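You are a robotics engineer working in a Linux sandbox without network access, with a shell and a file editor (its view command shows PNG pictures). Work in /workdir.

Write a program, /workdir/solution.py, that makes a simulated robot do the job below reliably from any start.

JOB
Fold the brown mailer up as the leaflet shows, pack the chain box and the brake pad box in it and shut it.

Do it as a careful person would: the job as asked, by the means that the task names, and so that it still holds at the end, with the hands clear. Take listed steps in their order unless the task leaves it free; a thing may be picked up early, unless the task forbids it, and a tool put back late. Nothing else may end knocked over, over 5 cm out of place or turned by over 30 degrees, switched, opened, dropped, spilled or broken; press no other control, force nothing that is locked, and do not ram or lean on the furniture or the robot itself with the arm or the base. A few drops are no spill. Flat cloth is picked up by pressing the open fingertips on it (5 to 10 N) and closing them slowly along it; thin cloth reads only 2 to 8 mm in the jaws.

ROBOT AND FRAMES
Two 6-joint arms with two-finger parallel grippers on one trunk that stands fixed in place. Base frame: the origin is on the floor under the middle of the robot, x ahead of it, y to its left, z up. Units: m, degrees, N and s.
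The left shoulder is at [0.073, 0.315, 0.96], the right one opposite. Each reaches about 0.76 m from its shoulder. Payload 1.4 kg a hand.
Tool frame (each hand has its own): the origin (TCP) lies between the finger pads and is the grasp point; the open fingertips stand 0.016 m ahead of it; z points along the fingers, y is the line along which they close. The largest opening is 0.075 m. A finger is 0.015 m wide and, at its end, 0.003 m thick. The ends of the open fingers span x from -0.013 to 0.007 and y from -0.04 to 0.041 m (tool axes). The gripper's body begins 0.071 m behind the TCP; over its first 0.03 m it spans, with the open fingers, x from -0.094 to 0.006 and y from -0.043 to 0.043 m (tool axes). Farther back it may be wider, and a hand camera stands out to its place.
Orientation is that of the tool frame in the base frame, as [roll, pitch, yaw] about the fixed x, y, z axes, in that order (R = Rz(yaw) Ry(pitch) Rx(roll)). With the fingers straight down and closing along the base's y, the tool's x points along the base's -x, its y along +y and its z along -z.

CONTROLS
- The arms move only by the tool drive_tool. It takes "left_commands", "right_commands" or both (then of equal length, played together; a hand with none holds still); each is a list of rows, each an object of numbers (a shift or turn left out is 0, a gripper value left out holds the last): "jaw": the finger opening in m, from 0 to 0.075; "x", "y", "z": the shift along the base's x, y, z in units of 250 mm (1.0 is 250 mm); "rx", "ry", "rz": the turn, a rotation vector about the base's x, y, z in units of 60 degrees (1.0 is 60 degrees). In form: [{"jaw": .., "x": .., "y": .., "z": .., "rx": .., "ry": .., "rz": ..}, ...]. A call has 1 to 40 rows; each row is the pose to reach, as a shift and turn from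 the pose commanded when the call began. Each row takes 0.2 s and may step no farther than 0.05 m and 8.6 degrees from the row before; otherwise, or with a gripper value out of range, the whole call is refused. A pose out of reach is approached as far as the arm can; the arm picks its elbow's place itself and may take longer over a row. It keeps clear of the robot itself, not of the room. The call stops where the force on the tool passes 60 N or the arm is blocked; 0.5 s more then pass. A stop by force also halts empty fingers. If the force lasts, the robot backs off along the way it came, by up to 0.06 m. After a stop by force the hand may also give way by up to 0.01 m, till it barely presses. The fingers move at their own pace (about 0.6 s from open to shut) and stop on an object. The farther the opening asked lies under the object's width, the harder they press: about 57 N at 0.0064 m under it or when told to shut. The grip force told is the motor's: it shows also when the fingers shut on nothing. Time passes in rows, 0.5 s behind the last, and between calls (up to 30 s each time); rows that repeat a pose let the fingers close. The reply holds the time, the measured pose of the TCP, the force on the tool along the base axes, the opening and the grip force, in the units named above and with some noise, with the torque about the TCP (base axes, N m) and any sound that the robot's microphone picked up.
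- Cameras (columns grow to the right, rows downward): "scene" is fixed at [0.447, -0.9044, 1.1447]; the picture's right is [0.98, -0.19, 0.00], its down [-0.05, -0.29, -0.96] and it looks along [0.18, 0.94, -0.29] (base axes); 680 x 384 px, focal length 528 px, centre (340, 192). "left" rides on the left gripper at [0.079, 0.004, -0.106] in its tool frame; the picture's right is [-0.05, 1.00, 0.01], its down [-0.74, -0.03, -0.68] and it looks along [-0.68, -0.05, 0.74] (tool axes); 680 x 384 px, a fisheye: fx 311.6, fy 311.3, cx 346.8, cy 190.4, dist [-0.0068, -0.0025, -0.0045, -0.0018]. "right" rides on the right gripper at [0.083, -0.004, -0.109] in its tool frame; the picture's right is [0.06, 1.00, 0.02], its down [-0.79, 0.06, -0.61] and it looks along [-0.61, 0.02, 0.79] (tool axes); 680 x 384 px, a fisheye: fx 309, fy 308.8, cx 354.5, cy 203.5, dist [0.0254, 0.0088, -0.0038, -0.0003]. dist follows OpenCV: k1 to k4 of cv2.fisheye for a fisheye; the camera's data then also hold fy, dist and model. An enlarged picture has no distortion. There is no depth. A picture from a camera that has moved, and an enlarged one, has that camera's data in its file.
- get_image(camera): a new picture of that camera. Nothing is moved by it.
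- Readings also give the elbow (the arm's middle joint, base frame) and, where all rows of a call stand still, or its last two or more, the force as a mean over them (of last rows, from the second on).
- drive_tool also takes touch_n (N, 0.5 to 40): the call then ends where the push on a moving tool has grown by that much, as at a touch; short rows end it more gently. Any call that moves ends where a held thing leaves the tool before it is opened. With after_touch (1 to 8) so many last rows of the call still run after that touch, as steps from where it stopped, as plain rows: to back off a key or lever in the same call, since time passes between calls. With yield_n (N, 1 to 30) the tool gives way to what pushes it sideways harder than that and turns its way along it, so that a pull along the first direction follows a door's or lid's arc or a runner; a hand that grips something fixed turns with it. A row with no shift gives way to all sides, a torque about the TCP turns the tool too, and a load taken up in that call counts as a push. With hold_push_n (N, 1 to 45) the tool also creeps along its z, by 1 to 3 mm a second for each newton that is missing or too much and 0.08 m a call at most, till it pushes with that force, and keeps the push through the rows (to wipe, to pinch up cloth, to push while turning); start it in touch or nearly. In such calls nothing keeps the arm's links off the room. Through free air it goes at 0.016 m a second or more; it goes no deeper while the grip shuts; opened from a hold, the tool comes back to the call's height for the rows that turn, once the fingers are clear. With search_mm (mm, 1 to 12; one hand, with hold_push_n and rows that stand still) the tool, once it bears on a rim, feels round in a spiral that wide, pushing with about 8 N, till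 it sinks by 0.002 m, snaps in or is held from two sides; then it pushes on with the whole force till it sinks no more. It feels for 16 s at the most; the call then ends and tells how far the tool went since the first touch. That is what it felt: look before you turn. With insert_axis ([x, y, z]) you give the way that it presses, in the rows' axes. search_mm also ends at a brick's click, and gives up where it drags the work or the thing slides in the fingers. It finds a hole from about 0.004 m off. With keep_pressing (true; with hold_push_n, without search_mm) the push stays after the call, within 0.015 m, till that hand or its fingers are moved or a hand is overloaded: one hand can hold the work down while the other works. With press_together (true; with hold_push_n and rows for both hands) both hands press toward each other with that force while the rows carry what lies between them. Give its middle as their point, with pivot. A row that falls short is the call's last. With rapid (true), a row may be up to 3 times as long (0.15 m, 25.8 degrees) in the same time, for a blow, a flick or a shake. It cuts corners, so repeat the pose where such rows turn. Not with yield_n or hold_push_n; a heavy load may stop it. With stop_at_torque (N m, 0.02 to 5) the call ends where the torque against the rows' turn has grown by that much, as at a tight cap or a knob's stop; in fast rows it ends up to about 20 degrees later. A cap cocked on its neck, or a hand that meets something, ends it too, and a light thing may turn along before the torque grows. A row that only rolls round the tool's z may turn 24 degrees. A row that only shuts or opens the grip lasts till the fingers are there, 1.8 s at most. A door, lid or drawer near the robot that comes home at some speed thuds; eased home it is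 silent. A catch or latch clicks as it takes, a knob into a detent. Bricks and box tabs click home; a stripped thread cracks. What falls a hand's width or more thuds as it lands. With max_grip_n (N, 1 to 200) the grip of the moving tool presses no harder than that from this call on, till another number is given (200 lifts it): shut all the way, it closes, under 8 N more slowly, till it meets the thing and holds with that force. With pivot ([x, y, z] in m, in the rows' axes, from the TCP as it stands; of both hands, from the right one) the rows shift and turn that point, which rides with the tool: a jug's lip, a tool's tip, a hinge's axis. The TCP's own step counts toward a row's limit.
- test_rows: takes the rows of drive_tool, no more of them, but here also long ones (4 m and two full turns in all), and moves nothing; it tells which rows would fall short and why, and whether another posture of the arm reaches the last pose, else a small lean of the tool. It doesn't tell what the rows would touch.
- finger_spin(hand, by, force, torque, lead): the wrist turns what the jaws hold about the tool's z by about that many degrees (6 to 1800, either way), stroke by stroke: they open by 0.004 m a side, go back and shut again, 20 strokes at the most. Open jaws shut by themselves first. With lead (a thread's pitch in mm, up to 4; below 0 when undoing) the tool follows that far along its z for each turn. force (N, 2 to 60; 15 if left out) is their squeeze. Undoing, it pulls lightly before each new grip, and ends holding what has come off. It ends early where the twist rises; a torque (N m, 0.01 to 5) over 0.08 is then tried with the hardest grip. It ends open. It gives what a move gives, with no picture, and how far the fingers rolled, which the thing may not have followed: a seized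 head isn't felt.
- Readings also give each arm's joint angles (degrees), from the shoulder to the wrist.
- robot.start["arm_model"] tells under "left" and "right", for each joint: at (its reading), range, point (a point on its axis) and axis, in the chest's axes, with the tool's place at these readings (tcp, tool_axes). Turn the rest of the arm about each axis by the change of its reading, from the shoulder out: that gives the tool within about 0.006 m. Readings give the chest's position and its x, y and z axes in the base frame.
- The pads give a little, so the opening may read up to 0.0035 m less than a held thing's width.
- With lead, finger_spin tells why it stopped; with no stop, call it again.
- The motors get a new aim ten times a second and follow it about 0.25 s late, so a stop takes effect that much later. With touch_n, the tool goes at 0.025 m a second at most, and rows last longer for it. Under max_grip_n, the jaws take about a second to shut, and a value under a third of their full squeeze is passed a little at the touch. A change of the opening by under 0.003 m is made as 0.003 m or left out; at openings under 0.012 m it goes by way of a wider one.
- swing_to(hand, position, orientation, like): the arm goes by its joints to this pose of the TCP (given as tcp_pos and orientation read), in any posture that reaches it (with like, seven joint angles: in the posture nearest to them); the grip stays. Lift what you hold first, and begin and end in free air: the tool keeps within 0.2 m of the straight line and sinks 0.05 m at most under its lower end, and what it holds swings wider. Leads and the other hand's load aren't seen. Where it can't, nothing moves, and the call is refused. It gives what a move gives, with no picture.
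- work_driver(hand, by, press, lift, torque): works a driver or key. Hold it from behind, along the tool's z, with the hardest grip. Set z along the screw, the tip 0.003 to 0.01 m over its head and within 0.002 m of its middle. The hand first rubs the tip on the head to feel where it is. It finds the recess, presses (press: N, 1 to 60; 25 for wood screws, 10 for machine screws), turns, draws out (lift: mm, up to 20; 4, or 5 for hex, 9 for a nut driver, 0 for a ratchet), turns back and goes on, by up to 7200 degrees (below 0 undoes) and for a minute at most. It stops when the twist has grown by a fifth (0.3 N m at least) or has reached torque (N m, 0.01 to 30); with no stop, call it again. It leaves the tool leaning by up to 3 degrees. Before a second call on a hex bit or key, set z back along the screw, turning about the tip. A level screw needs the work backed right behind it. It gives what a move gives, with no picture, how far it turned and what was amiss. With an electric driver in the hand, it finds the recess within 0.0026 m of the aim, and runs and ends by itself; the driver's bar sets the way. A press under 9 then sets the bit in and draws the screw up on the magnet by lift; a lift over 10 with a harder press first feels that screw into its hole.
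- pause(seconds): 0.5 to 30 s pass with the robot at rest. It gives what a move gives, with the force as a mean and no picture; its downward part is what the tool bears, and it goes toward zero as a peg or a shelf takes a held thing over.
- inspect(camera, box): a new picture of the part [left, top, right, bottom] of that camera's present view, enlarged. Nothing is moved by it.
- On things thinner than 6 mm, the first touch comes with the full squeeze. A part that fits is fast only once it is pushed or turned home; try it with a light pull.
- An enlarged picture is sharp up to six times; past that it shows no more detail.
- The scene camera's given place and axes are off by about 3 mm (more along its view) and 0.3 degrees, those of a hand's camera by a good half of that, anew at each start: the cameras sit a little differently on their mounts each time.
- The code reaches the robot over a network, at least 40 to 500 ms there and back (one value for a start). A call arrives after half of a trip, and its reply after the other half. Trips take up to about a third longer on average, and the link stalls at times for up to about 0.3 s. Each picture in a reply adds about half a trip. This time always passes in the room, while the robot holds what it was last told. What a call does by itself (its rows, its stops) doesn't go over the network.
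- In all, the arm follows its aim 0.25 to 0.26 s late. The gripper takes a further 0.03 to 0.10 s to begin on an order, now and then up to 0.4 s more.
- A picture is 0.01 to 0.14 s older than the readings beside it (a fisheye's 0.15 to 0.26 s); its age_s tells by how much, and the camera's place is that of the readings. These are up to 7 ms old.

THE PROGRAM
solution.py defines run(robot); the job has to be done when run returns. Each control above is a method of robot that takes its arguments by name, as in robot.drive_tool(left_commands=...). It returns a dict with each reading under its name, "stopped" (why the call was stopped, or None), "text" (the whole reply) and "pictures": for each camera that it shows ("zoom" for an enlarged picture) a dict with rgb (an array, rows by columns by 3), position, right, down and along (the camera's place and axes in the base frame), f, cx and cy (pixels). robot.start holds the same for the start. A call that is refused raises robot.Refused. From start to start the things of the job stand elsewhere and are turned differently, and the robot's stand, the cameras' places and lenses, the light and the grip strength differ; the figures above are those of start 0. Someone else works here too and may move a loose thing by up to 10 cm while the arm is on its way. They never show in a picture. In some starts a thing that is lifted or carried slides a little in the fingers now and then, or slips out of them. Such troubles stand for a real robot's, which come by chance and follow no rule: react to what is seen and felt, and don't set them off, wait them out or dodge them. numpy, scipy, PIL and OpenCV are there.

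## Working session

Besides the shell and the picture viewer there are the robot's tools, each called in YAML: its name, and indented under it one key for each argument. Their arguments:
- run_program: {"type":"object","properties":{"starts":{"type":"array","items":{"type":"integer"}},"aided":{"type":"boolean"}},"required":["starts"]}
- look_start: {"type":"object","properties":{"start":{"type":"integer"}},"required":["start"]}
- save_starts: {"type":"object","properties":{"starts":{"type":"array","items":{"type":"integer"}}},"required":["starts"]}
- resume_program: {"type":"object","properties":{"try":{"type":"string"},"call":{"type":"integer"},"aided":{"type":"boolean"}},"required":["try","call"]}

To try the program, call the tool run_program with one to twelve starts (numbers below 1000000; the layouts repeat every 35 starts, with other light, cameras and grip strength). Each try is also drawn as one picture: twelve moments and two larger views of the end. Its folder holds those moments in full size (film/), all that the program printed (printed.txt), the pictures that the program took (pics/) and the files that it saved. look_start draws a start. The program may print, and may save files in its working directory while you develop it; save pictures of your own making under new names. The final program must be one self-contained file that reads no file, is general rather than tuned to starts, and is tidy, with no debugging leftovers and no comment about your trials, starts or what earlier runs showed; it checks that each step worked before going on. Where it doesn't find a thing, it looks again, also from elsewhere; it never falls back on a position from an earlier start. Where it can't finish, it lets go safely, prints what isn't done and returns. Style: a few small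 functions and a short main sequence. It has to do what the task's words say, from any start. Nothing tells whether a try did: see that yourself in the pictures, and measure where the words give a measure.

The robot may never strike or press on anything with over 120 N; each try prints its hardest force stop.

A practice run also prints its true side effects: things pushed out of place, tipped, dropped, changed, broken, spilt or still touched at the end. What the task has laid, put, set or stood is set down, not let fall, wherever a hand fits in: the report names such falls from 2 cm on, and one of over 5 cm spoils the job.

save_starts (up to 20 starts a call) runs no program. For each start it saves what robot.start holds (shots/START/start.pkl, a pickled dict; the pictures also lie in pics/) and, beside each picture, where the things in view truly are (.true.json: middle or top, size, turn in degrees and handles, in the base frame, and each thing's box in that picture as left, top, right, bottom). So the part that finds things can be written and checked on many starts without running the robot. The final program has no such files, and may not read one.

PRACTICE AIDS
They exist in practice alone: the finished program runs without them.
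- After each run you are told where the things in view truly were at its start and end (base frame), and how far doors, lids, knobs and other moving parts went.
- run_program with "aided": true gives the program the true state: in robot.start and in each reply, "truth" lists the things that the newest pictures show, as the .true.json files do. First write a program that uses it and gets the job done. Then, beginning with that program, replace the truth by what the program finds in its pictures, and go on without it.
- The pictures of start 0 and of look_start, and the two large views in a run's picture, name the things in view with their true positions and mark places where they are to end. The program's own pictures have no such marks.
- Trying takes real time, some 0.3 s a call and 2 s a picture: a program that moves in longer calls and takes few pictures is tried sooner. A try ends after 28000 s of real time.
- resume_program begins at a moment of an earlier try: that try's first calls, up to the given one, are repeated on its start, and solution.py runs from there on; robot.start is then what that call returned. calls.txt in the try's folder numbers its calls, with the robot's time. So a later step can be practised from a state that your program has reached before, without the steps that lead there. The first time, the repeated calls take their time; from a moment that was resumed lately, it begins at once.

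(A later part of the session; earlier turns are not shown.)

run_program:
  starts: [41,45,46,51,52,53,54,55,56,57,58,59]
  aided: true

```text
start 41: the program ran to its end; ended at 1694 s after 770 calls; force stops 0; side effects: none; picture: runs/083_start41/film.png
truly, at the start (base frame, m): brown mailer middle [0.375, 0.171, 0.738], turned -54.0 degrees; chain box middle [0.369, 0.47, 0.746], turned 4.0 degrees; brown mailer inside top [0.379, 0.174, 0.74], turned -54.0 degrees; brake pad box middle [0.369, -0.261, 0.745], turned 85.0 degrees; brown mailer left wall top middle [0.281, 0.3, 0.738], turned to 0.0 degrees (shut 90.0, open 0.0); brown mailer left inner wall middle [0.261, 0.328, 0.738], turned to 0.0 degrees (shut 90.0, open 0.0); brown mailer left outer wall middle [0.302, 0.272, 0.738], turned to -0.0 degrees (shut 90.0, open 0.0); brown mailer left front ear middle [0.24, 0.213, 0.738], turned to -0.0 degrees (shut 90.0, open 0.0); brown mailer left back ear middle [0.376, 0.313, 0.738], turned to 0.0 degrees (shut 90.0, open 0.0); brown mailer front wall middle [0.307, 0.121, 0.738], turned to 0.0 degrees (shut 90.0, open 0.0); brown mailer back wall middle [0.445, 0.222, 0.738], turned to -0.0 degrees (shut 90.0, open 0.0); brown mailer left lid wing middle [0.45, 0.356, 0.738], turned to 0.0 degrees (shut 90.0, open 0.0); brown mailer lid middle [0.512, 0.271, 0.738], turned to -0.0 degrees (shut 90.0, open 0.0); brown mailer right front ear middle [0.375, 0.03, 0.738], turned to -0.0 degrees (shut 90.0, open 0.0); brown mailer right outer wall middle [0.449, 0.07, 0.738], turned to -0.0 degrees (shut 90.0, open 0.0); brown mailer right back ear middle [0.511, 0.129, 0.738], turned to 0.0 degrees (shut 90.0, open 0.0)
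truly, at the end (base frame, m): brown mailer middle [0.411, 0.001, 0.738], turned -87.0 degrees; chain box middle [0.427, -0.002, 0.749], turned -88.0 degrees; brown mailer inside top [0.415, 0.001, 0.74], turned -87.0 degrees; brake pad box middle [0.418, -0.002, 0.767], turned 93.0 degrees; brown mailer left wall top middle [0.406, 0.091, 0.802], turned to 84.1 degrees (shut 90.0, open 0.0); brown mailer left outer wall middle [0.406, 0.094, 0.77], turned to 89.6 degrees (shut 90.0, open 0.0); brown mailer right wall top middle [0.415, -0.089, 0.802], turned to 82.8 degrees (shut 90.0, open 0.0); brown mailer left front ear middle [0.376, 0.089, 0.769], turned to 89.5 degrees (shut 90.0, open 0.0); brown mailer left inner wall middle [0.406, 0.087, 0.771], turned to 95.2 degrees (shut 90.0, open 0.0); brown mailer left lid wing middle [0.408, 0.081, 0.776], turned to 94.2 degrees (shut 90.0, open 0.0); brown mailer left back ear middle [0.436, 0.092, 0.768], turned to 89.5 degrees (shut 90.0, open 0.0); brown mailer right outer wall middle [0.415, -0.093, 0.77], turned to 89.6 degrees (shut 90.0, open 0.0); brown mailer right lid wing middle [0.416, -0.079, 0.776], turned to 95.0 degrees (shut 90.0, open 0.0); brown mailer right inner wall middle [0.415, -0.085, 0.771], turned to 96.5 degrees (shut 90.0, open 0.0); brown mailer lid middle [0.411, 0.001, 0.799], turned to 91.4 degrees (shut 90.0, open 0.0); brown mailer tuck flap middle [0.359, -0.002, 0.769], turned to 88.2 degrees (shut 90.0, open 0.0)
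truly, parts that move: brown mailer left wall top turns from 90 (shut) to 0 (open) degrees: 0 at the start, -0.8 to 99.7 on the way, 84.1 at the end; brown mailer left inner wall turns from 90 (shut) to 0 (open) degrees: 0 at the start, -0.8 to 106.9 on the way, 95.2 at the end; brown mailer left outer wall turns from 90 (shut) to 0 (open) degrees: -0 at the start, -1.6 to 90.4 on the way, 89.6 at the end; brown mailer left front ear turns from 90 (shut) to 0 (open) degrees: -0 at the start, -23.7 to 143.1 on the way, 89.5 at the end; brown mailer left back ear turns from 90 (shut) to 0 (open) degrees: 0 at the start, -13.4 to 142.8 on the way, 89.5 at the end; brown mailer front wall turns from 90 (shut) to 0 (open) degrees: 0 at the start, 0 to 144.9 on the way, 89.3 at the end; brown mailer back wall turns from 90 (shut) to 0 (open) degrees: -0 at the start, -0 to 142.5 on the way, 91.1 at the end; brown mailer left lid wing turns from 90 (shut) to 0 (open) degrees: 0 at the start, 0 to 159.5 on the way, 94.2 at the end
reached S19 @770

start 45: the program ran to its end; ended at 1730 s after 760 calls; force stops 0; side effects: none; picture: runs/083_start45/film.png
truly, at the start (base frame, m): brown mailer middle [0.331, 0.026, 0.742], turned -104.0 degrees; chain box middle [0.27, 0.413, 0.75], turned -180.0 degrees; brown mailer inside top [0.335, 0.025, 0.743], turned -104.0 degrees; brake pad box middle [0.413, -0.233, 0.749], turned 34.0 degrees; brown mailer right outer wall middle [0.3, -0.095, 0.742], turned to -0.0 degrees (shut 90.0, open 0.0); brown mailer right wall top middle [0.292, -0.129, 0.742], turned to 0.0 degrees (shut 90.0, open 0.0); brown mailer right back ear middle [0.385, -0.105, 0.742], turned to 0.0 degrees (shut 90.0,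 open 0.0); brown mailer right inner wall middle [0.283, -0.162, 0.742], turned to 0.0 degrees (shut 90.0, open 0.0); brown mailer right front ear middle [0.222, -0.063, 0.742], turned to -0.0 degrees (shut 90.0, open 0.0); brown mailer back wall middle [0.414, 0.005, 0.742], turned to -0.0 degrees (shut 90.0, open 0.0); brown mailer left front ear middle [0.278, 0.157, 0.742], turned to -0.0 degrees (shut 90.0, open 0.0); brown mailer front wall middle [0.249, 0.047, 0.742], turned to 0.0 degrees (shut 90.0, open 0.0); brown mailer right lid wing middle [0.47, -0.118, 0.742], turned to 0.0 degrees (shut 90.0, open 0.0); brown mailer left outer wall middle [0.362, 0.147, 0.742], turned to -0.0 degrees (shut 90.0, open 0.0); brown mailer left wall top middle [0.371, 0.181, 0.742], turned to 0.0 degrees (shut 90.0, open 0.0); brown mailer left inner wall middle [0.379, 0.214, 0.742], turned to 0.0 degrees (shut 90.0, open 0.0)
truly, at the end (base frame, m): brown mailer middle [0.42, -0.003, 0.742], turned -92.0 degrees; chain box middle [0.432, -0.005, 0.753], turned 90.0 degrees; brown mailer inside top [0.424, -0.003, 0.743], turned -92.0 degrees; brake pad box middle [0.433, 0.001, 0.771], turned 89.0 degrees; brown mailer left wall top middle [0.422, 0.088, 0.805], turned to 92.0 degrees (shut 90.0, open 0.0); brown mailer left outer wall middle [0.422, 0.091, 0.774], turned to 89.6 degrees (shut 90.0, open 0.0); brown mailer left inner wall middle [0.422, 0.084, 0.774], turned to 87.3 degrees (shut 90.0, open 0.0); brown mailer left lid wing middle [0.423, 0.078, 0.779], turned to 94.3 degrees (shut 90.0, open 0.0); brown mailer left back ear middle [0.452, 0.087, 0.771], turned to 89.5 degrees (shut 90.0, open 0.0); brown mailer right wall top middle [0.417, -0.093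, 0.805], turned to 84.9 degrees (shut 90.0, open 0.0); brown mailer right outer wall middle [0.417, -0.096, 0.774], turned to 89.6 degrees (shut 90.0, open 0.0); brown mailer right lid wing middle [0.419, -0.083, 0.779], turned to 94.7 degrees (shut 90.0, open 0.0); brown mailer right inner wall middle [0.418, -0.089, 0.774], turned to 94.4 degrees (shut 90.0, open 0.0); brown mailer lid middle [0.42, -0.003, 0.802], turned to 91.3 degrees (shut 90.0, open 0.0); brown mailer tuck flap middle [0.368, -0.001, 0.772], turned to 88.3 degrees (shut 90.0, open 0.0); brown mailer front wall middle [0.365, -0.001, 0.773], turned to 89.2 degrees (shut 90.0, open 0.0)
truly, parts that move: brown mailer right outer wall turns from 90 (shut) to 0 (open) degrees: -0 at the start, -0 to 90.6 on the way, 89.6 at the end; brown mailer right wall top turns from 90 (shut) to 0 (open) degrees: 0 at the start, -0.3 to 92.7 on the way, 84.9 at the end; brown mailer right back ear turns from 90 (shut) to 0 (open) degrees: 0 at the start, -10.4 to 141.2 on the way, 89.5 at the end; brown mailer right inner wall turns from 90 (shut) to 0 (open) degrees: 0 at the start, 0 to 112.2 on the way, 94.4 at the end; brown mailer right front ear turns from 90 (shut) to 0 (open) degrees: -0 at the start, -22.6 to 143.2 on the way, 89.5 at the end; brown mailer back wall turns from 90 (shut) to 0 (open) degrees: -0 at the start, -0.1 to 141.1 on the way, 91.2 at the end; brown mailer left front ear turns from 90 (shut) to 0 (open) degrees: -0 at the start, -22.6 to 144.6 on the way, 89.5 at the end; brown mailer front wall turns from 90 (shut) to 0 (open) degrees: 0 at the start, 0 to 144.5 on the way, 89.2 at the end
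reached S19 @760

start 46: the program ran to its end; ended at 1656 s after 755 calls; force stops 0; side effects: none; picture: runs/083_start46/film.png
truly, at the start (base frame, m): brown mailer middle [0.388, 0.0, 0.743], turned -80.0 degrees; chain box middle [0.465, 0.323, 0.751], turned -77.0 degrees; brown mailer inside top [0.392, 0.001, 0.745], turned -80.0 degrees; brake pad box middle [0.444, -0.307, 0.75], turned -68.0 degrees; brown mailer right front ear middle [0.326, -0.127, 0.743], turned to -0.0 degrees (shut 90.0, open 0.0); brown mailer front wall middle [0.305, -0.015, 0.743], turned to 0.0 degrees (shut 90.0, open 0.0); brown mailer right outer wall middle [0.411, -0.123, 0.743], turned to -0.0 degrees (shut 90.0, open 0.0); brown mailer right wall top middle [0.417, -0.157, 0.743], turned to 0.0 degrees (shut 90.0, open 0.0); brown mailer left front ear middle [0.285, 0.097, 0.743], turned to -0.0 degrees (shut 90.0, open 0.0); brown mailer right inner wall middle [0.424, -0.191, 0.743], turned to 0.0 degrees (shut 90.0, open 0.0); brown mailer left outer wall middle [0.366, 0.123, 0.743], turned to -0.0 degrees (shut 90.0, open 0.0); brown mailer right back ear middle [0.492, -0.096, 0.743], turned to 0.0 degrees (shut 90.0, open 0.0); brown mailer back wall middle [0.473, 0.016, 0.743], turned to -0.0 degrees (shut 90.0, open 0.0); brown mailer left wall top middle [0.359, 0.157, 0.743], turned to 0.0 degrees (shut 90.0, open 0.0); brown mailer left back ear middle [0.45, 0.127, 0.743], turned to 0.0 degrees (shut 90.0, open 0.0); brown mailer left inner wall middle [0.353, 0.191, 0.743], turned to 0.0 degrees (shut 90.0, open 0.0)
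truly, at the end (base frame, m): brown mailer middle [0.524, 0.0, 0.743], turned -77.0 degrees; chain box middle [0.525, 0.003, 0.754], turned -79.0 degrees; brown mailer inside top [0.528, 0.001, 0.745], turned -77.0 degrees; brake pad box middle [0.519, 0.004, 0.772], turned 102.0 degrees; brown mailer left wall top middle [0.503, 0.088, 0.807], turned to 83.6 degrees (shut 90.0, open 0.0); brown mailer left lid wing middle [0.504, 0.078, 0.822], turned to 94.1 degrees (shut 90.0, open 0.0); brown mailer left outer wall middle [0.503, 0.091, 0.775], turned to 89.6 degrees (shut 90.0, open 0.0); brown mailer right lid wing middle [0.54, -0.078, 0.822], turned to 94.1 degrees (shut 90.0, open 0.0); brown mailer left inner wall middle [0.504, 0.085, 0.776], turned to 95.7 degrees (shut 90.0, open 0.0); brown mailer right wall top middle [0.544, -0.088, 0.807], turned to 83.7 degrees (shut 90.0, open 0.0); brown mailer right outer wall middle [0.545, -0.091, 0.775], turned to 89.6 degrees (shut 90.0, open 0.0); brown mailer right inner wall middle [0.543, -0.084, 0.776], turned to 95.7 degrees (shut 90.0, open 0.0); brown mailer tuck flap middle [0.472, -0.012, 0.861], turned to 63.3 degrees (shut 90.0, open 0.0); brown mailer lid middle [0.536, 0.003, 0.84], turned to 50.5 degrees (shut 90.0, open 0.0); brown mailer front wall middle [0.471, -0.012, 0.775], turned to 90.5 degrees (shut 90.0, open 0.0); brown mailer back wall middle [0.576, 0.012, 0.775], turned to 90.2 degrees (shut 90.0, open 0.0)
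truly, parts that move: brown mailer right front ear turns from 90 (shut) to 0 (open) degrees: -0 at the start, -16.6 to 144.7 on the way, 89.5 at the end; brown mailer front wall turns from 90 (shut) to 0 (open) degrees: 0 at the start, 0 to 142.3 on the way, 90.5 at the end; brown mailer right outer wall turns from 90 (shut) to 0 (open) degrees: -0 at the start, -0 to 90.9 on the way, 89.6 at the end; brown mailer right wall top turns from 90 (shut) to 0 (open) degrees: 0 at the start, -0.3 to 91.5 on the way, 83.7 at the end; brown mailer left front ear turns from 90 (shut) to 0 (open) degrees: -0 at the start, -16.6 to 144.5 on the way, 89.5 at the end; brown mailer right inner wall turns from 90 (shut) to 0 (open) degrees: 0 at the start, 0 to 111 on the way, 95.7 at the end; brown mailer left outer wall turns from 90 (shut) to 0 (open) degrees: -0 at the start, -2.1 to 90.4 on the way, 89.6 at the end; brown mailer right back ear turns from 90 (shut) to 0 (open) degrees: 0 at the start, -7.8 to 140.7 on the way, 89.5 at the end
FAILED S18 shutting the lid @755 shutting the lid failed: it did not come out right

start 51: the program ran to its end; ended at 1686 s after 768 calls; force stops 0; side effects: none; picture: runs/083_start51/film.png
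truly, at the start (base frame, m): brown mailer middle [0.433, -0.044, 0.75], turned -67.0 degrees; chain box middle [0.414, 0.317, 0.758], turned 47.0 degrees; brown mailer inside top [0.437, -0.043, 0.752], turned -67.0 degrees; brake pad box middle [0.432, -0.266, 0.757], turned -72.0 degrees; brown mailer left inner wall middle [0.357, 0.135, 0.75], turned to 0.0 degrees (shut 90.0, open 0.0); brown mailer left wall top middle [0.37, 0.103, 0.75], turned to 0.0 degrees (shut 90.0, open 0.0); brown mailer left outer wall middle [0.384, 0.071, 0.75], turned to -0.0 degrees (shut 90.0, open 0.0); brown mailer left front ear middle [0.311, 0.028, 0.75], turned to -0.0 degrees (shut 90.0, open 0.0); brown mailer left back ear middle [0.466, 0.093, 0.75], turned to 0.0 degrees (shut 90.0, open 0.0); brown mailer front wall middle [0.354, -0.077, 0.75], turned to 0.0 degrees (shut 90.0, open 0.0); brown mailer left lid wing middle [0.548, 0.119, 0.75], turned to 0.0 degrees (shut 90.0, open 0.0); brown mailer back wall middle [0.512, -0.011, 0.75], turned to -0.0 degrees (shut 90.0, open 0.0); brown mailer lid middle [0.589, 0.022, 0.75], turned to -0.0 degrees (shut 90.0, open 0.0); brown mailer right front ear middle [0.4, -0.182, 0.75], turned to -0.0 degrees (shut 90.0, open 0.0); brown mailer right outer wall middle [0.482, -0.159, 0.75], turned to -0.0 degrees (shut 90.0, open 0.0); brown mailer right back ear middle [0.555, -0.116, 0.75], turned to 0.0 degrees (shut 90.0, open 0.0)
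truly, at the end (base frame, m): brown mailer middle [0.487, 0.012, 0.75], turned -67.0 degrees; chain box middle [0.496, 0.012, 0.761], turned -67.0 degrees; brown mailer inside top [0.491, 0.014, 0.752], turned -67.0 degrees; brake pad box middle [0.487, 0.014, 0.779], turned -68.0 degrees; brown mailer left wall top middle [0.452, 0.095, 0.813], turned to 86.7 degrees (shut 90.0, open 0.0); brown mailer left lid wing middle [0.452, 0.084, 0.824], turned to 95.2 degrees (shut 90.0, open 0.0); brown mailer left outer wall middle [0.45, 0.098, 0.782], turned to 89.6 degrees (shut 90.0, open 0.0); brown mailer left inner wall middle [0.453, 0.092, 0.783], turned to 92.7 degrees (shut 90.0, open 0.0); brown mailer right lid wing middle [0.516, -0.063, 0.824], turned to 94.7 degrees (shut 90.0, open 0.0); brown mailer right wall top middle [0.523, -0.071, 0.814], turned to 81.0 degrees (shut 90.0, open 0.0); brown mailer right outer wall middle [0.524, -0.074, 0.782], turned to 89.6 degrees (shut 90.0, open 0.0); brown mailer right inner wall middle [0.522, -0.067, 0.783], turned to 98.2 degrees (shut 90.0, open 0.0); brown mailer tuck flap middle [0.432, -0.012, 0.866], turned to 49.3 degrees (shut 90.0, open 0.0); brown mailer lid middle [0.496, 0.016, 0.843], turned to 53.8 degrees (shut 90.0, open 0.0); brown mailer front wall middle [0.438, -0.009, 0.781], turned to 90.9 degrees (shut 90.0, open 0.0); brown mailer back wall middle [0.536, 0.033, 0.782], turned to 91.2 degrees (shut 90.0, open 0.0)
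truly, parts that move: brown mailer left inner wall turns from 90 (shut) to 0 (open) degrees: 0 at the start, -0.2 to 107.1 on the way, 92.7 at the end; brown mailer left wall top turns from 90 (shut) to 0 (open) degrees: 0 at the start, -0.3 to 99.9 on the way, 86.7 at the end; brown mailer left outer wall turns from 90 (shut) to 0 (open) degrees: -0 at the start, -2 to 90.4 on the way, 89.6 at the end; brown mailer left front ear turns from 90 (shut) to 0 (open) degrees: -0 at the start, -23 to 144.4 on the way, 89.5 at the end; brown mailer left back ear turns from 90 (shut) to 0 (open) degrees: 0 at the start, -11 to 140.5 on the way, 89.5 at the end; brown mailer front wall turns from 90 (shut) to 0 (open) degrees: 0 at the start, 0 to 144.7 on the way, 90.9 at the end; brown mailer left lid wing turns from 90 (shut) to 0 (open) degrees: 0 at the start, 0 to 159.7 on the way, 95.2 at the end; brown mailer back wall turns from 90 (shut) to 0 (open) degrees: -0 at the start, -0 to 141.4 on the way, 91.2 at the end
FAILED S18 shutting the lid @768 shutting the lid failed: it did not come out right

start 52: the program ran to its end; ended at 1761 s after 802 calls; force stops 0; side effects: none; picture: runs/083_start52/film.png
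truly, at the start (base frame, m): brown mailer middle [0.475, 0.072, 0.736], turned -112.0 degrees; chain box middle [0.504, 0.373, 0.744], turned -122.0 degrees; brown mailer inside top [0.478, 0.071, 0.738], turned -112.0 degrees; brake pad box middle [0.446, -0.285, 0.744], turned -26.0 degrees; brown mailer right inner wall middle [0.402, -0.108, 0.736], turned to 0.0 degrees (shut 90.0, open 0.0); brown mailer right wall top middle [0.415, -0.076, 0.736], turned to 0.0 degrees (shut 90.0, open 0.0); brown mailer right front ear middle [0.354, -0.002, 0.736], turned to -0.0 degrees (shut 90.0, open 0.0); brown mailer right outer wall middle [0.428, -0.044, 0.736], turned to -0.0 degrees (shut 90.0, open 0.0); brown mailer right back ear middle [0.51, -0.065, 0.736], turned to 0.0 degrees (shut 90.0, open 0.0); brown mailer front wall middle [0.396, 0.104, 0.736], turned to 0.0 degrees (shut 90.0, open 0.0); brown mailer back wall middle [0.554, 0.04, 0.736], turned to -0.0 degrees (shut 90.0, open 0.0); brown mailer right lid wing middle [0.593, -0.089, 0.736], turned to 0.0 degrees (shut 90.0, open 0.0); brown mailer left front ear middle [0.439, 0.209, 0.736], turned to -0.0 degrees (shut 90.0, open 0.0); brown mailer lid middle [0.632, 0.009, 0.736], turned to -0.0 degrees (shut 90.0, open 0.0); brown mailer left outer wall middle [0.521, 0.188, 0.736], turned to -0.0 degrees (shut 90.0, open 0.0); brown mailer left back ear middle [0.595, 0.146, 0.736], turned to 0.0 degrees (shut 90.0, open 0.0)
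truly, at the end (base frame, m): brown mailer middle [0.477, 0.009, 0.736], turned -64.0 degrees; chain box middle [0.482, 0.01, 0.747], turned 113.0 degrees; brown mailer inside top [0.48, 0.011, 0.738], turned -64.0 degrees; brake pad box middle [0.475, 0.012, 0.766], turned 113.0 degrees; brown mailer left lid wing middle [0.443, 0.082, 0.821], turned to 94.3 degrees (shut 90.0, open 0.0); brown mailer left wall top middle [0.437, 0.09, 0.8], turned to 87.3 degrees (shut 90.0, open 0.0); brown mailer left outer wall middle [0.436, 0.093, 0.768], turned to 89.6 degrees (shut 90.0, open 0.0); brown mailer right lid wing middle [0.513, -0.063, 0.821], turned to 94.2 degrees (shut 90.0, open 0.0); brown mailer left inner wall middle [0.439, 0.087, 0.769], turned to 92.0 degrees (shut 90.0, open 0.0); brown mailer right wall top middle [0.516, -0.072, 0.8], turned to 81.2 degrees (shut 90.0, open 0.0); brown mailer right front ear middle [0.489, -0.085, 0.766], turned to 89.5 degrees (shut 90.0, open 0.0); brown mailer right outer wall middle [0.518, -0.075, 0.768], turned to 89.6 degrees (shut 90.0, open 0.0); brown mailer right inner wall middle [0.515, -0.068, 0.77], turned to 98.1 degrees (shut 90.0, open 0.0); brown mailer tuck flap middle [0.435, -0.011, 0.87], turned to 54.7 degrees (shut 90.0, open 0.0); brown mailer lid middle [0.493, 0.017, 0.837], turned to 44.9 degrees (shut 90.0, open 0.0); brown mailer front wall middle [0.429, -0.014, 0.768], turned to 90.6 degrees (shut 90.0, open 0.0)
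truly, parts that move: brown mailer right inner wall turns from 90 (shut) to 0 (open) degrees: 0 at the start, 0 to 113.8 on the way, 98.1 at the end; brown mailer right wall top turns from 90 (shut) to 0 (open) degrees: 0 at the start, -0.2 to 94.3 on the way, 81.2 at the end; brown mailer right front ear turns from 90 (shut) to 0 (open) degrees: -0 at the start, -18.1 to 146.5 on the way, 89.5 at the end; brown mailer right outer wall turns from 90 (shut) to 0 (open) degrees: -0 at the start, -0 to 91 on the way, 89.6 at the end; brown mailer right back ear turns from 90 (shut) to 0 (open) degrees: 0 at the start, -13.5 to 142.1 on the way, 89.5 at the end; brown mailer front wall turns from 90 (shut) to 0 (open) degrees: 0 at the start, 0 to 142.9 on the way, 90.6 at the end; brown mailer back wall turns from 90 (shut) to 0 (open) degrees: -0 at the start, -0 to 142.6 on the way, 89.6 at the end; brown mailer right lid wing turns from 90 (shut) to 0 (open) degrees: 0 at the start, -17.7 to 157.9 on the way, 94.2 at the end
FAILED S18 shutting the lid @802 shutting the lid failed: a place is out of reach for the right hand

start 53: the program ran to its end; ended at 1495 s after 723 calls; force stops 0; side effects: none; picture: runs/083_start53/film.png
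truly, at the start (base frame, m): brown mailer middle [0.447, 0.016, 0.747], turned -114.0 degrees; chain box middle [0.446, 0.378, 0.755], turned 45.0 degrees; brown mailer inside top [0.451, 0.014, 0.748], turned -114.0 degrees; brake pad box middle [0.452, -0.316, 0.754], turned 45.0 degrees; brown mailer right front ear middle [0.324, -0.054, 0.747], turned to -0.0 degrees (shut 90.0, open 0.0); brown mailer right wall top middle [0.382, -0.13, 0.747], turned to 0.0 degrees (shut 90.0, open 0.0); brown mailer right inner wall middle [0.368, -0.161, 0.747], turned to 0.0 degrees (shut 90.0, open 0.0); brown mailer right outer wall middle [0.396, -0.098, 0.747], turned to -0.0 degrees (shut 90.0, open 0.0); brown mailer front wall middle [0.369, 0.051, 0.747], turned to 0.0 degrees (shut 90.0, open 0.0); brown mailer right back ear middle [0.478, -0.122, 0.747], turned to 0.0 degrees (shut 90.0, open 0.0); brown mailer left front ear middle [0.416, 0.154, 0.747], turned to -0.0 degrees (shut 90.0, open 0.0); brown mailer back wall middle [0.525, -0.019, 0.747], turned to -0.0 degrees (shut 90.0, open 0.0); brown mailer right lid wing middle [0.559, -0.149, 0.747], turned to 0.0 degrees (shut 90.0, open 0.0); brown mailer left outer wall middle [0.498, 0.13, 0.747], turned to -0.0 degrees (shut 90.0, open 0.0); brown mailer left wall top middle [0.512, 0.162, 0.747], turned to 0.0 degrees (shut 90.0, open 0.0); brown mailer left inner wall middle [0.526, 0.193, 0.747], turned to 0.0 degrees (shut 90.0, open 0.0)
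truly, at the end (base frame, m): brown mailer middle [0.412, 0.0, 0.747], turned -86.0 degrees; chain box middle [0.426, 0.0, 0.758], turned -87.0 degrees; brown mailer inside top [0.416, 0.0, 0.748], turned -86.0 degrees; brake pad box middle [0.42, 0.003, 0.776], turned 93.0 degrees; brown mailer left wall top middle [0.406, 0.09, 0.81], turned to 92.8 degrees (shut 90.0, open 0.0); brown mailer left outer wall middle [0.405, 0.093, 0.778], turned to 89.6 degrees (shut 90.0, open 0.0); brown mailer left inner wall middle [0.406, 0.086, 0.778], turned to 86.6 degrees (shut 90.0, open 0.0); brown mailer left lid wing middle [0.408, 0.08, 0.784], turned to 93.6 degrees (shut 90.0, open 0.0); brown mailer right wall top middle [0.418, -0.09, 0.81], turned to 80.2 degrees (shut 90.0, open 0.0); brown mailer right lid wing middle [0.419, -0.081, 0.784], turned to 93.4 degrees (shut 90.0, open 0.0); brown mailer right outer wall middle [0.418, -0.094, 0.778], turned to 89.6 degrees (shut 90.0, open 0.0); brown mailer right inner wall middle [0.418, -0.086, 0.78], turned to 99.0 degrees (shut 90.0, open 0.0); brown mailer lid middle [0.412, 0.0, 0.807], turned to 91.5 degrees (shut 90.0, open 0.0); brown mailer tuck flap middle [0.361, -0.004, 0.777], turned to 88.1 degrees (shut 90.0, open 0.0); brown mailer front wall middle [0.358, -0.004, 0.778], turned to 89.4 degrees (shut 90.0, open 0.0); brown mailer back wall middle [0.465, 0.003, 0.778], turned to 91.0 degrees (shut 90.0, open 0.0)
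truly, parts that move: brown mailer right front ear turns from 90 (shut) to 0 (open) degrees: -0 at the start, -20 to 143.8 on the way, 89.5 at the end; brown mailer right wall top turns from 90 (shut) to 0 (open) degrees: 0 at the start, -0.4 to 88.7 on the way, 80.2 at the end; brown mailer right inner wall turns from 90 (shut) to 0 (open) degrees: 0 at the start, -1.2 to 111.6 on the way, 99 at the end; brown mailer right outer wall turns from 90 (shut) to 0 (open) degrees: -0 at the start, -0 to 91 on the way, 89.6 at the end; brown mailer front wall turns from 90 (shut) to 0 (open) degrees: 0 at the start, 0 to 143.5 on the way, 89.4 at the end; brown mailer right back ear turns from 90 (shut) to 0 (open) degrees: 0 at the start, -11.6 to 137.1 on the way, 89.5 at the end; brown mailer left front ear turns from 90 (shut) to 0 (open) degrees: -0 at the start, -20 to 142.4 on the way, 89.5 at the end; brown mailer back wall turns from 90 (shut) to 0 (open) degrees: -0 at the start, -0 to 141.7 on the way, 91 at the end
reached S19 @723

start 54: the program ran to its end; ended at 1319 s after 528 calls; force stops 0; side effects: none; picture: runs/083_start54/film.png
truly, at the start (base frame, m): brown mailer middle [0.476, -0.062, 0.732], turned -111.0 degrees; chain box middle [0.405, 0.353, 0.74], turned 10.0 degrees; brown mailer inside top [0.48, -0.064, 0.734], turned -111.0 degrees; brake pad box middle [0.496, -0.288, 0.74], turned 78.0 degrees; brown mailer left front ear middle [0.439, 0.074, 0.732], turned to -0.0 degrees (shut 90.0, open 0.0); brown mailer front wall middle [0.397, -0.032, 0.732], turned to 0.0 degrees (shut 90.0, open 0.0); brown mailer left outer wall middle [0.521, 0.054, 0.732], turned to -0.0 degrees (shut 90.0, open 0.0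); brown mailer left wall top middle [0.534, 0.087, 0.732], turned to 0.0 degrees (shut 90.0, open 0.0); brown mailer left inner wall middle [0.546, 0.118, 0.732], turned to 0.0 degrees (shut 90.0, open 0.0); brown mailer right inner wall middle [0.406, -0.243, 0.732], turned to 0.0 degrees (shut 90.0, open 0.0); brown mailer right front ear middle [0.356, -0.138, 0.732], turned to -0.0 degrees (shut 90.0, open 0.0); brown mailer right wall top middle [0.418, -0.211, 0.732], turned to 0.0 degrees (shut 90.0, open 0.0); brown mailer left back ear middle [0.596, 0.013, 0.732], turned to 0.0 degrees (shut 90.0, open 0.0); brown mailer right outer wall middle [0.431, -0.179, 0.732], turned to -0.0 degrees (shut 90.0, open 0.0); brown mailer back wall middle [0.556, -0.094, 0.732], turned to -0.0 degrees (shut 90.0, open 0.0); brown mailer right back ear middle [0.513, -0.199, 0.732], turned to 0.0 degrees (shut 90.0, open 0.0)
truly, at the end (base frame, m): brown mailer middle [0.4, 0.087, 0.786], turned -94.0 degrees; chain box middle [0.405, 0.352, 0.74], turned 11.0 degrees; brown mailer inside top [0.402, 0.087, 0.782], turned -94.0 degrees; brake pad box middle [0.423, -0.333, 0.74], turned 90.0 degrees; brown mailer front wall middle [0.43, 0.085, 0.842], turned to 87.7 degrees (shut 90.0, open 0.0); brown mailer right front ear middle [0.424, -0.005, 0.818], turned to 89.5 degrees (shut 90.0, open 0.0); brown mailer left front ear middle [0.437, 0.177, 0.819], turned to 84.9 degrees (shut 90.0, open 0.0); brown mailer right inner wall middle [0.428, -0.002, 0.787], turned to 100.9 degrees (shut 90.0, open 0.0); brown mailer right outer wall middle [0.426, -0.009, 0.787], turned to 89.7 degrees (shut 90.0, open 0.0); brown mailer left outer wall middle [0.433, 0.198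, 0.787], turned to 52.0 degrees (shut 90.0, open 0.0); brown mailer left inner wall middle [0.469, 0.182, 0.788], turned to 63.4 degrees (shut 90.0, open 0.0); brown mailer back wall middle [0.434, 0.085, 0.732], turned to 88.1 degrees (shut 90.0, open 0.0); brown mailer right lid wing middle [0.51, -0.026, 0.733], turned to 0.7 degrees (shut 90.0, open 0.0); brown mailer left wall top middle [0.462, 0.214, 0.788], turned to 53.4 degrees (shut 90.0, open 0.0); brown mailer lid middle [0.517, 0.079, 0.733], turned to 0.5 degrees (shut 90.0, open 0.0); brown mailer left lid wing middle [0.525, 0.184, 0.733], turned to 1.1 degrees (shut 90.0, open 0.0)
truly, parts that move: brown mailer left front ear turns from 90 (shut) to 0 (open) degrees: -0 at the start, -2.6 to 142.3 on the way, 84.9 at the end; brown mailer front wall turns from 90 (shut) to 0 (open) degrees: 0 at the start, 0 to 135.8 on the way, 87.7 at the end; brown mailer left outer wall turns from 90 (shut) to 0 (open) degrees: -0 at the start, -2 to 90.4 on the way, 52 at the end; brown mailer left wall top turns from 90 (shut) to 0 (open) degrees: 0 at the start, -0.4 to 99.8 on the way, 53.4 at the end; brown mailer left inner wall turns from 90 (shut) to 0 (open) degrees: 0 at the start, -0.3 to 111.6 on the way, 63.4 at the end; brown mailer right inner wall turns from 90 (shut) to 0 (open) degrees: 0 at the start, 0 to 111.2 on the way, 100.9 at the end; brown mailer right front ear turns from 90 (shut) to 0 (open) degrees: -0 at the start, -2.6 to 143.6 on the way, 89.5 at the end; brown mailer right wall top turns from 90 (shut) to 0 (open) degrees: 0 at the start, -0.3 to 81.2 on the way, 78.3 at the end
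FAILED S12 locking the left inner wall @528 locking the left inner wall failed: the mailer does not look as it should

start 55: the program ran to its end; ended at 1345 s after 669 calls; force stops 0; side effects: none; picture: runs/083_start55/film.png
truly, at the start (base frame, m): brown mailer middle [0.443, -0.018, 0.748], turned -66.0 degrees; chain box middle [0.326, 0.268, 0.756], turned -31.0 degrees; brown mailer inside top [0.446, -0.017, 0.75], turned -66.0 degrees; brake pad box middle [0.439, -0.33, 0.755], turned -1.0 degrees; brown mailer right front ear middle [0.412, -0.157, 0.748], turned to -0.0 degrees (shut 90.0, open 0.0); brown mailer front wall middle [0.365, -0.053, 0.748], turned to 0.0 degrees (shut 90.0, open 0.0); brown mailer left inner wall middle [0.364, 0.159, 0.748], turned to 0.0 degrees (shut 90.0, open 0.0); brown mailer left wall top middle [0.378, 0.127, 0.748], turned to 0.0 degrees (shut 90.0, open 0.0); brown mailer left front ear middle [0.32, 0.051, 0.748], turned to -0.0 degrees (shut 90.0, open 0.0); brown mailer left outer wall middle [0.392, 0.096, 0.748], turned to -0.0 degrees (shut 90.0, open 0.0); brown mailer right outer wall middle [0.494, -0.133, 0.748], turned to -0.0 degrees (shut 90.0, open 0.0); brown mailer right wall top middle [0.508, -0.164, 0.748], turned to 0.0 degrees (shut 90.0, open 0.0); brown mailer left back ear middle [0.473, 0.12, 0.748], turned to 0.0 degrees (shut 90.0, open 0.0); brown mailer right inner wall middle [0.522, -0.196, 0.748], turned to 0.0 degrees (shut 90.0, open 0.0); brown mailer right back ear middle [0.566, -0.088, 0.748], turned to 0.0 degrees (shut 90.0, open 0.0); brown mailer back wall middle [0.521, 0.016, 0.748], turned to -0.0 degrees (shut 90.0, open 0.0)
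truly, at the end (base frame, m): brown mailer middle [0.434, -0.01, 0.748], turned -84.0 degrees; chain box middle [0.447, -0.007, 0.759], turned -84.0 degrees; brown mailer inside top [0.438, -0.01, 0.75], turned -84.0 degrees; brake pad box middle [0.441, -0.003, 0.777], turned 94.0 degrees; brown mailer left wall top middle [0.424, 0.079, 0.811], turned to 91.0 degrees (shut 90.0, open 0.0); brown mailer left outer wall middle [0.424, 0.083, 0.78], turned to 89.6 degrees (shut 90.0, open 0.0); brown mailer left front ear middle [0.394, 0.076, 0.779], turned to 89.5 degrees (shut 90.0, open 0.0); brown mailer left inner wall middle [0.425, 0.075, 0.78], turned to 88.3 degrees (shut 90.0, open 0.0); brown mailer left lid wing middle [0.427, 0.07, 0.786], turned to 94.0 degrees (shut 90.0, open 0.0); brown mailer right wall top middle [0.444, -0.1, 0.812], turned to 81.8 degrees (shut 90.0, open 0.0); brown mailer left back ear middle [0.454, 0.082, 0.778], turned to 89.5 degrees (shut 90.0, open 0.0); brown mailer right outer wall middle [0.445, -0.103, 0.78], turned to 89.6 degrees (shut 90.0, open 0.0); brown mailer right lid wing middle [0.445, -0.091, 0.786], turned to 92.9 degrees (shut 90.0, open 0.0); brown mailer right inner wall middle [0.444, -0.096, 0.781], turned to 97.5 degrees (shut 90.0, open 0.0); brown mailer right front ear middle [0.414, -0.103, 0.779], turned to 89.5 degrees (shut 90.0, open 0.0); brown mailer lid middle [0.435, -0.01, 0.809], turned to 91.5 degrees (shut 90.0, open 0.0)
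truly, parts that move: brown mailer right front ear turns from 90 (shut) to 0 (open) degrees: -0 at the start, -18.3 to 143.2 on the way, 89.5 at the end; brown mailer front wall turns from 90 (shut) to 0 (open) degrees: 0 at the start, 0 to 142.9 on the way, 89.3 at the end; brown mailer left inner wall turns from 90 (shut) to 0 (open) degrees: 0 at the start, -0.1 to 105.2 on the way, 88.3 at the end; brown mailer left wall top turns from 90 (shut) to 0 (open) degrees: 0 at the start, 0 to 99.7 on the way, 91 at the end; brown mailer left front ear turns from 90 (shut) to 0 (open) degrees: -0 at the start, -18.3 to 143.5 on the way, 89.5 at the end; brown mailer left outer wall turns from 90 (shut) to 0 (open) degrees: -0 at the start, -1.5 to 90.4 on the way, 89.6 at the end; brown mailer right outer wall turns from 90 (shut) to 0 (open) degrees: -0 at the start, -0 to 90.5 on the way, 89.6 at the end; brown mailer right wall top turns from 90 (shut) to 0 (open) degrees: 0 at the start, -0.3 to 90.7 on the way, 81.8 at the end
reached S19 @669

start 56: the program ran to its end; ended at 1389 s after 633 calls; force stops 0; side effects: none; picture: runs/083_start56/film.png
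truly, at the start (base frame, m): brown mailer middle [0.421, -0.071, 0.744], turned -110.0 degrees; chain box middle [0.406, 0.273, 0.752], turned -65.0 degrees; brown mailer inside top [0.424, -0.073, 0.746], turned -110.0 degrees; brake pad box middle [0.406, -0.394, 0.75], turned -113.0 degrees; brown mailer left front ear middle [0.381, 0.065, 0.744], turned to -0.0 degrees (shut 90.0, open 0.0); brown mailer front wall middle [0.341, -0.042, 0.744], turned to 0.0 degrees (shut 90.0, open 0.0); brown mailer left outer wall middle [0.463, 0.046, 0.744], turned to -0.0 degrees (shut 90.0, open 0.0); brown mailer left wall top middle [0.475, 0.079, 0.744], turned to 0.0 degrees (shut 90.0, open 0.0); brown mailer left inner wall middle [0.487, 0.111, 0.744], turned to 0.0 degrees (shut 90.0, open 0.0); brown mailer right front ear middle [0.303, -0.149, 0.744], turned to -0.0 degrees (shut 90.0, open 0.0); brown mailer right wall top middle [0.366, -0.221, 0.744], turned to 0.0 degrees (shut 90.0, open 0.0); brown mailer right outer wall middle [0.378, -0.189, 0.744], turned to -0.0 degrees (shut 90.0, open 0.0); brown mailer right inner wall middle [0.354, -0.254, 0.744], turned to 0.0 degrees (shut 90.0, open 0.0); brown mailer left back ear middle [0.539, 0.007, 0.744], turned to 0.0 degrees (shut 90.0, open 0.0); brown mailer back wall middle [0.501, -0.101, 0.744], turned to -0.0 degrees (shut 90.0, open 0.0); brown mailer right back ear middle [0.461, -0.207, 0.744], turned to 0.0 degrees (shut 90.0, open 0.0)
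truly, at the end (base frame, m): brown mailer middle [0.422, -0.006, 0.744], turned -86.0 degrees; chain box middle [0.436, -0.005, 0.755], turned -85.0 degrees; brown mailer inside top [0.426, -0.005, 0.746], turned -86.0 degrees; brake pad box middle [0.431, -0.002, 0.772], turned -87.0 degrees; brown mailer left wall top middle [0.415, 0.084, 0.807], turned to 89.4 degrees (shut 90.0, open 0.0); brown mailer left outer wall middle [0.415, 0.088, 0.776], turned to 89.6 degrees (shut 90.0, open 0.0); brown mailer left inner wall middle [0.416, 0.081, 0.776], turned to 90.0 degrees (shut 90.0, open 0.0); brown mailer left lid wing middle [0.417, 0.074, 0.782], turned to 94.5 degrees (shut 90.0, open 0.0); brown mailer right wall top middle [0.429, -0.095, 0.808], turned to 82.0 degrees (shut 90.0, open 0.0); brown mailer right outer wall middle [0.429, -0.099, 0.776], turned to 89.6 degrees (shut 90.0, open 0.0); brown mailer right lid wing middle [0.43, -0.085, 0.782], turned to 94.8 degrees (shut 90.0, open 0.0); brown mailer right inner wall middle [0.429, -0.092, 0.777], turned to 97.3 degrees (shut 90.0, open 0.0); brown mailer lid middle [0.423, -0.006, 0.805], turned to 91.5 degrees (shut 90.0, open 0.0); brown mailer tuck flap middle [0.371, -0.009, 0.774], turned to 88.1 degrees (shut 90.0, open 0.0); brown mailer front wall middle [0.368, -0.01, 0.775], turned to 89.3 degrees (shut 90.0, open 0.0); brown mailer back wall middle [0.475, -0.001, 0.776], turned to 91.1 degrees (shut 90.0, open 0.0)
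truly, parts that move: brown mailer left front ear turns from 90 (shut) to 0 (open) degrees: -0 at the start, -10.1 to 144.7 on the way, 89.5 at the end; brown mailer front wall turns from 90 (shut) to 0 (open) degrees: 0 at the start, 0 to 139.8 on the way, 89.3 at the end; brown mailer left outer wall turns from 90 (shut) to 0 (open) degrees: -0 at the start, -1.4 to 90.4 on the way, 89.6 at the end; brown mailer left wall top turns from 90 (shut) to 0 (open) degrees: 0 at the start, -0.3 to 99.8 on the way, 89.4 at the end; brown mailer left inner wall turns from 90 (shut) to 0 (open) degrees: 0 at the start, -0.3 to 110.2 on the way, 90 at the end; brown mailer right front ear turns from 90 (shut) to 0 (open) degrees: -0 at the start, -10.1 to 141.8 on the way, 89.5 at the end; brown mailer right wall top turns from 90 (shut) to 0 (open) degrees: 0 at the start, -0.2 to 88.3 on the way, 82 at the end; brown mailer right outer wall turns from 90 (shut) to 0 (open) degrees: -0 at the start, -0 to 91.5 on the way, 89.6 at the end
reached S19 @633

start 57: the program ran to its end; ended at 1254 s after 615 calls; force stops 0; side effects: none; picture: runs/083_start57/film.png
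truly, at the start (base frame, m): brown mailer middle [0.387, 0.028, 0.739], turned -116.0 degrees; chain box middle [0.483, 0.368, 0.747], turned 144.0 degrees; brown mailer inside top [0.391, 0.026, 0.74], turned -116.0 degrees; brake pad box middle [0.435, -0.337, 0.745], turned -131.0 degrees; brown mailer right outer wall middle [0.333, -0.085, 0.739], turned to -0.0 degrees (shut 90.0, open 0.0); brown mailer right wall top middle [0.318, -0.116, 0.739], turned to 0.0 degrees (shut 90.0, open 0.0); brown mailer right inner wall middle [0.303, -0.147, 0.739], turned to 0.0 degrees (shut 90.0, open 0.0); brown mailer right front ear middle [0.262, -0.038, 0.739], turned to -0.0 degrees (shut 90.0, open 0.0); brown mailer right back ear middle [0.414, -0.111, 0.739], turned to 0.0 degrees (shut 90.0, open 0.0); brown mailer front wall middle [0.311, 0.065, 0.739], turned to 0.0 degrees (shut 90.0, open 0.0); brown mailer back wall middle [0.464, -0.009, 0.739], turned to -0.0 degrees (shut 90.0, open 0.0); brown mailer right lid wing middle [0.494, -0.141, 0.739], turned to 0.0 degrees (shut 90.0, open 0.0); brown mailer lid middle [0.54, -0.046, 0.739], turned to -0.0 degrees (shut 90.0, open 0.0); brown mailer left front ear middle [0.361, 0.167, 0.739], turned to -0.0 degrees (shut 90.0, open 0.0); brown mailer left outer wall middle [0.442, 0.14, 0.739], turned to -0.0 degrees (shut 90.0, open 0.0); brown mailer left back ear middle [0.513, 0.094, 0.739], turned to 0.0 degrees (shut 90.0, open 0.0)
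truly, at the end (base frame, m): brown mailer middle [0.434, 0.002, 0.739], turned -83.0 degrees; chain box middle [0.446, 0.004, 0.75], turned 94.0 degrees; brake pad box middle [0.441, 0.006, 0.767], turned -84.0 degrees; brown mailer left wall top middle [0.424, 0.092, 0.802], turned to 87.1 degrees (shut 90.0, open 0.0); brown mailer left outer wall middle [0.423, 0.095, 0.77], turned to 89.6 degrees (shut 90.0, open 0.0); brown mailer left inner wall middle [0.424, 0.088, 0.771], turned to 92.3 degrees (shut 90.0, open 0.0); brown mailer left lid wing middle [0.426, 0.082, 0.776], turned to 93.8 degrees (shut 90.0, open 0.0); brown mailer right wall top middle [0.445, -0.088, 0.802], turned to 81.9 degrees (shut 90.0, open 0.0); brown mailer right outer wall middle [0.445, -0.091, 0.77], turned to 89.6 degrees (shut 90.0, open 0.0); brown mailer right lid wing middle [0.445, -0.077, 0.776], turned to 95.1 degrees (shut 90.0, open 0.0); brown mailer right inner wall middle [0.444, -0.084, 0.772], turned to 97.4 degrees (shut 90.0, open 0.0); brown mailer lid middle [0.435, 0.002, 0.799], turned to 91.5 degrees (shut 90.0, open 0.0); brown mailer tuck flap middle [0.383, -0.004, 0.769], turned to 88.1 degrees (shut 90.0, open 0.0); brown mailer front wall middle [0.38, -0.004, 0.77], turned to 89.3 degrees (shut 90.0, open 0.0); brown mailer back wall middle [0.487, 0.008, 0.77], turned to 91.1 degrees (shut 90.0, open 0.0); mailer leaflet middle [0.878, -0.052, 0.87], turned -94.0 degrees
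truly, parts that move: brown mailer right outer wall turns from 90 (shut) to 0 (open) degrees: -0 at the start, -0 to 90.6 on the way, 89.6 at the end; brown mailer right wall top turns from 90 (shut) to 0 (open) degrees: 0 at the start, -0.3 to 92 on the way, 81.9 at the end; brown mailer right inner wall turns from 90 (shut) to 0 (open) degrees: 0 at the start, 0 to 112.2 on the way, 97.4 at the end; brown mailer right front ear turns from 90 (shut) to 0 (open) degrees: -0 at the start, -16.6 to 143.9 on the way, 89.5 at the end; brown mailer right back ear turns from 90 (shut) to 0 (open) degrees: 0 at the start, -9.2 to 142.8 on the way, 89.5 at the end; brown mailer front wall turns from 90 (shut) to 0 (open) degrees: 0 at the start, 0 to 142.3 on the way, 89.3 at the end; brown mailer back wall turns from 90 (shut) to 0 (open) degrees: -0 at the start, -0 to 140.6 on the way, 91.1 at the end; brown mailer right lid wing turns from 90 (shut) to 0 (open) degrees: 0 at the start, -18.4 to 159.3 on the way, 95.1 at the end
reached S19 @615

start 58: the program ran to its end; ended at 1522 s after 734 calls; force stops 0; side effects: none; picture: runs/083_start58/film.png
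truly, at the start (base frame, m): brown mailer middle [0.401, -0.046, 0.746], turned -98.0 degrees; chain box middle [0.389, 0.282, 0.754], turned 46.0 degrees; brown mailer inside top [0.405, -0.047, 0.747], turned -98.0 degrees; brake pad box middle [0.507, -0.345, 0.753], turned -102.0 degrees; brown mailer left front ear middle [0.333, 0.078, 0.746], turned to -0.0 degrees (shut 90.0, open 0.0); brown mailer left outer wall middle [0.418, 0.078, 0.746], turned to -0.0 degrees (shut 90.0, open 0.0); brown mailer left wall top middle [0.423, 0.112, 0.746], turned to 0.0 degrees (shut 90.0, open 0.0); brown mailer left inner wall middle [0.428, 0.146, 0.746], turned to 0.0 degrees (shut 90.0, open 0.0); brown mailer front wall middle [0.317, -0.034, 0.746], turned to 0.0 degrees (shut 90.0, open 0.0); brown mailer left back ear middle [0.5, 0.055, 0.746], turned to 0.0 degrees (shut 90.0, open 0.0); brown mailer back wall middle [0.486, -0.058, 0.746], turned to -0.0 degrees (shut 90.0, open 0.0); brown mailer right front ear middle [0.302, -0.147, 0.746], turned to -0.0 degrees (shut 90.0, open 0.0); brown mailer left lid wing middle [0.584, 0.035, 0.746], turned to 0.0 degrees (shut 90.0, open 0.0); brown mailer right inner wall middle [0.374, -0.238, 0.746], turned to 0.0 degrees (shut 90.0, open 0.0); brown mailer right outer wall middle [0.384, -0.17, 0.746], turned to -0.0 degrees (shut 90.0, open 0.0); brown mailer lid middle [0.569, -0.07, 0.746], turned to -0.0 degrees (shut 90.0, open 0.0)
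truly, at the end (base frame, m): brown mailer middle [0.423, 0.018, 0.746], turned -84.0 degrees; chain box middle [0.439, 0.02, 0.757], turned -85.0 degrees; brown mailer inside top [0.427, 0.019, 0.747], turned -84.0 degrees; brake pad box middle [0.432, 0.022, 0.775], turned -84.0 degrees; brown mailer left wall top middle [0.413, 0.108, 0.809], turned to 80.8 degrees (shut 90.0, open 0.0); brown mailer right wall top middle [0.433, -0.071, 0.809], turned to 82.6 degrees (shut 90.0, open 0.0); brown mailer left outer wall middle [0.413, 0.111, 0.777], turned to 89.6 degrees (shut 90.0, open 0.0); brown mailer left inner wall middle [0.413, 0.104, 0.779], turned to 98.5 degrees (shut 90.0, open 0.0); brown mailer left lid wing middle [0.415, 0.098, 0.783], turned to 94.5 degrees (shut 90.0, open 0.0); brown mailer right outer wall middle [0.434, -0.075, 0.777], turned to 89.6 degrees (shut 90.0, open 0.0); brown mailer right lid wing middle [0.433, -0.061, 0.783], turned to 94.3 degrees (shut 90.0, open 0.0); brown mailer right inner wall middle [0.433, -0.067, 0.779], turned to 96.7 degrees (shut 90.0, open 0.0); brown mailer lid middle [0.423, 0.018, 0.806], turned to 91.3 degrees (shut 90.0, open 0.0); brown mailer tuck flap middle [0.372, 0.013, 0.776], turned to 88.2 degrees (shut 90.0, open 0.0); brown mailer front wall middle [0.369, 0.012, 0.777], turned to 89.2 degrees (shut 90.0, open 0.0); brown mailer back wall middle [0.476, 0.024, 0.777], turned to 91.2 degrees (shut 90.0, open 0.0)
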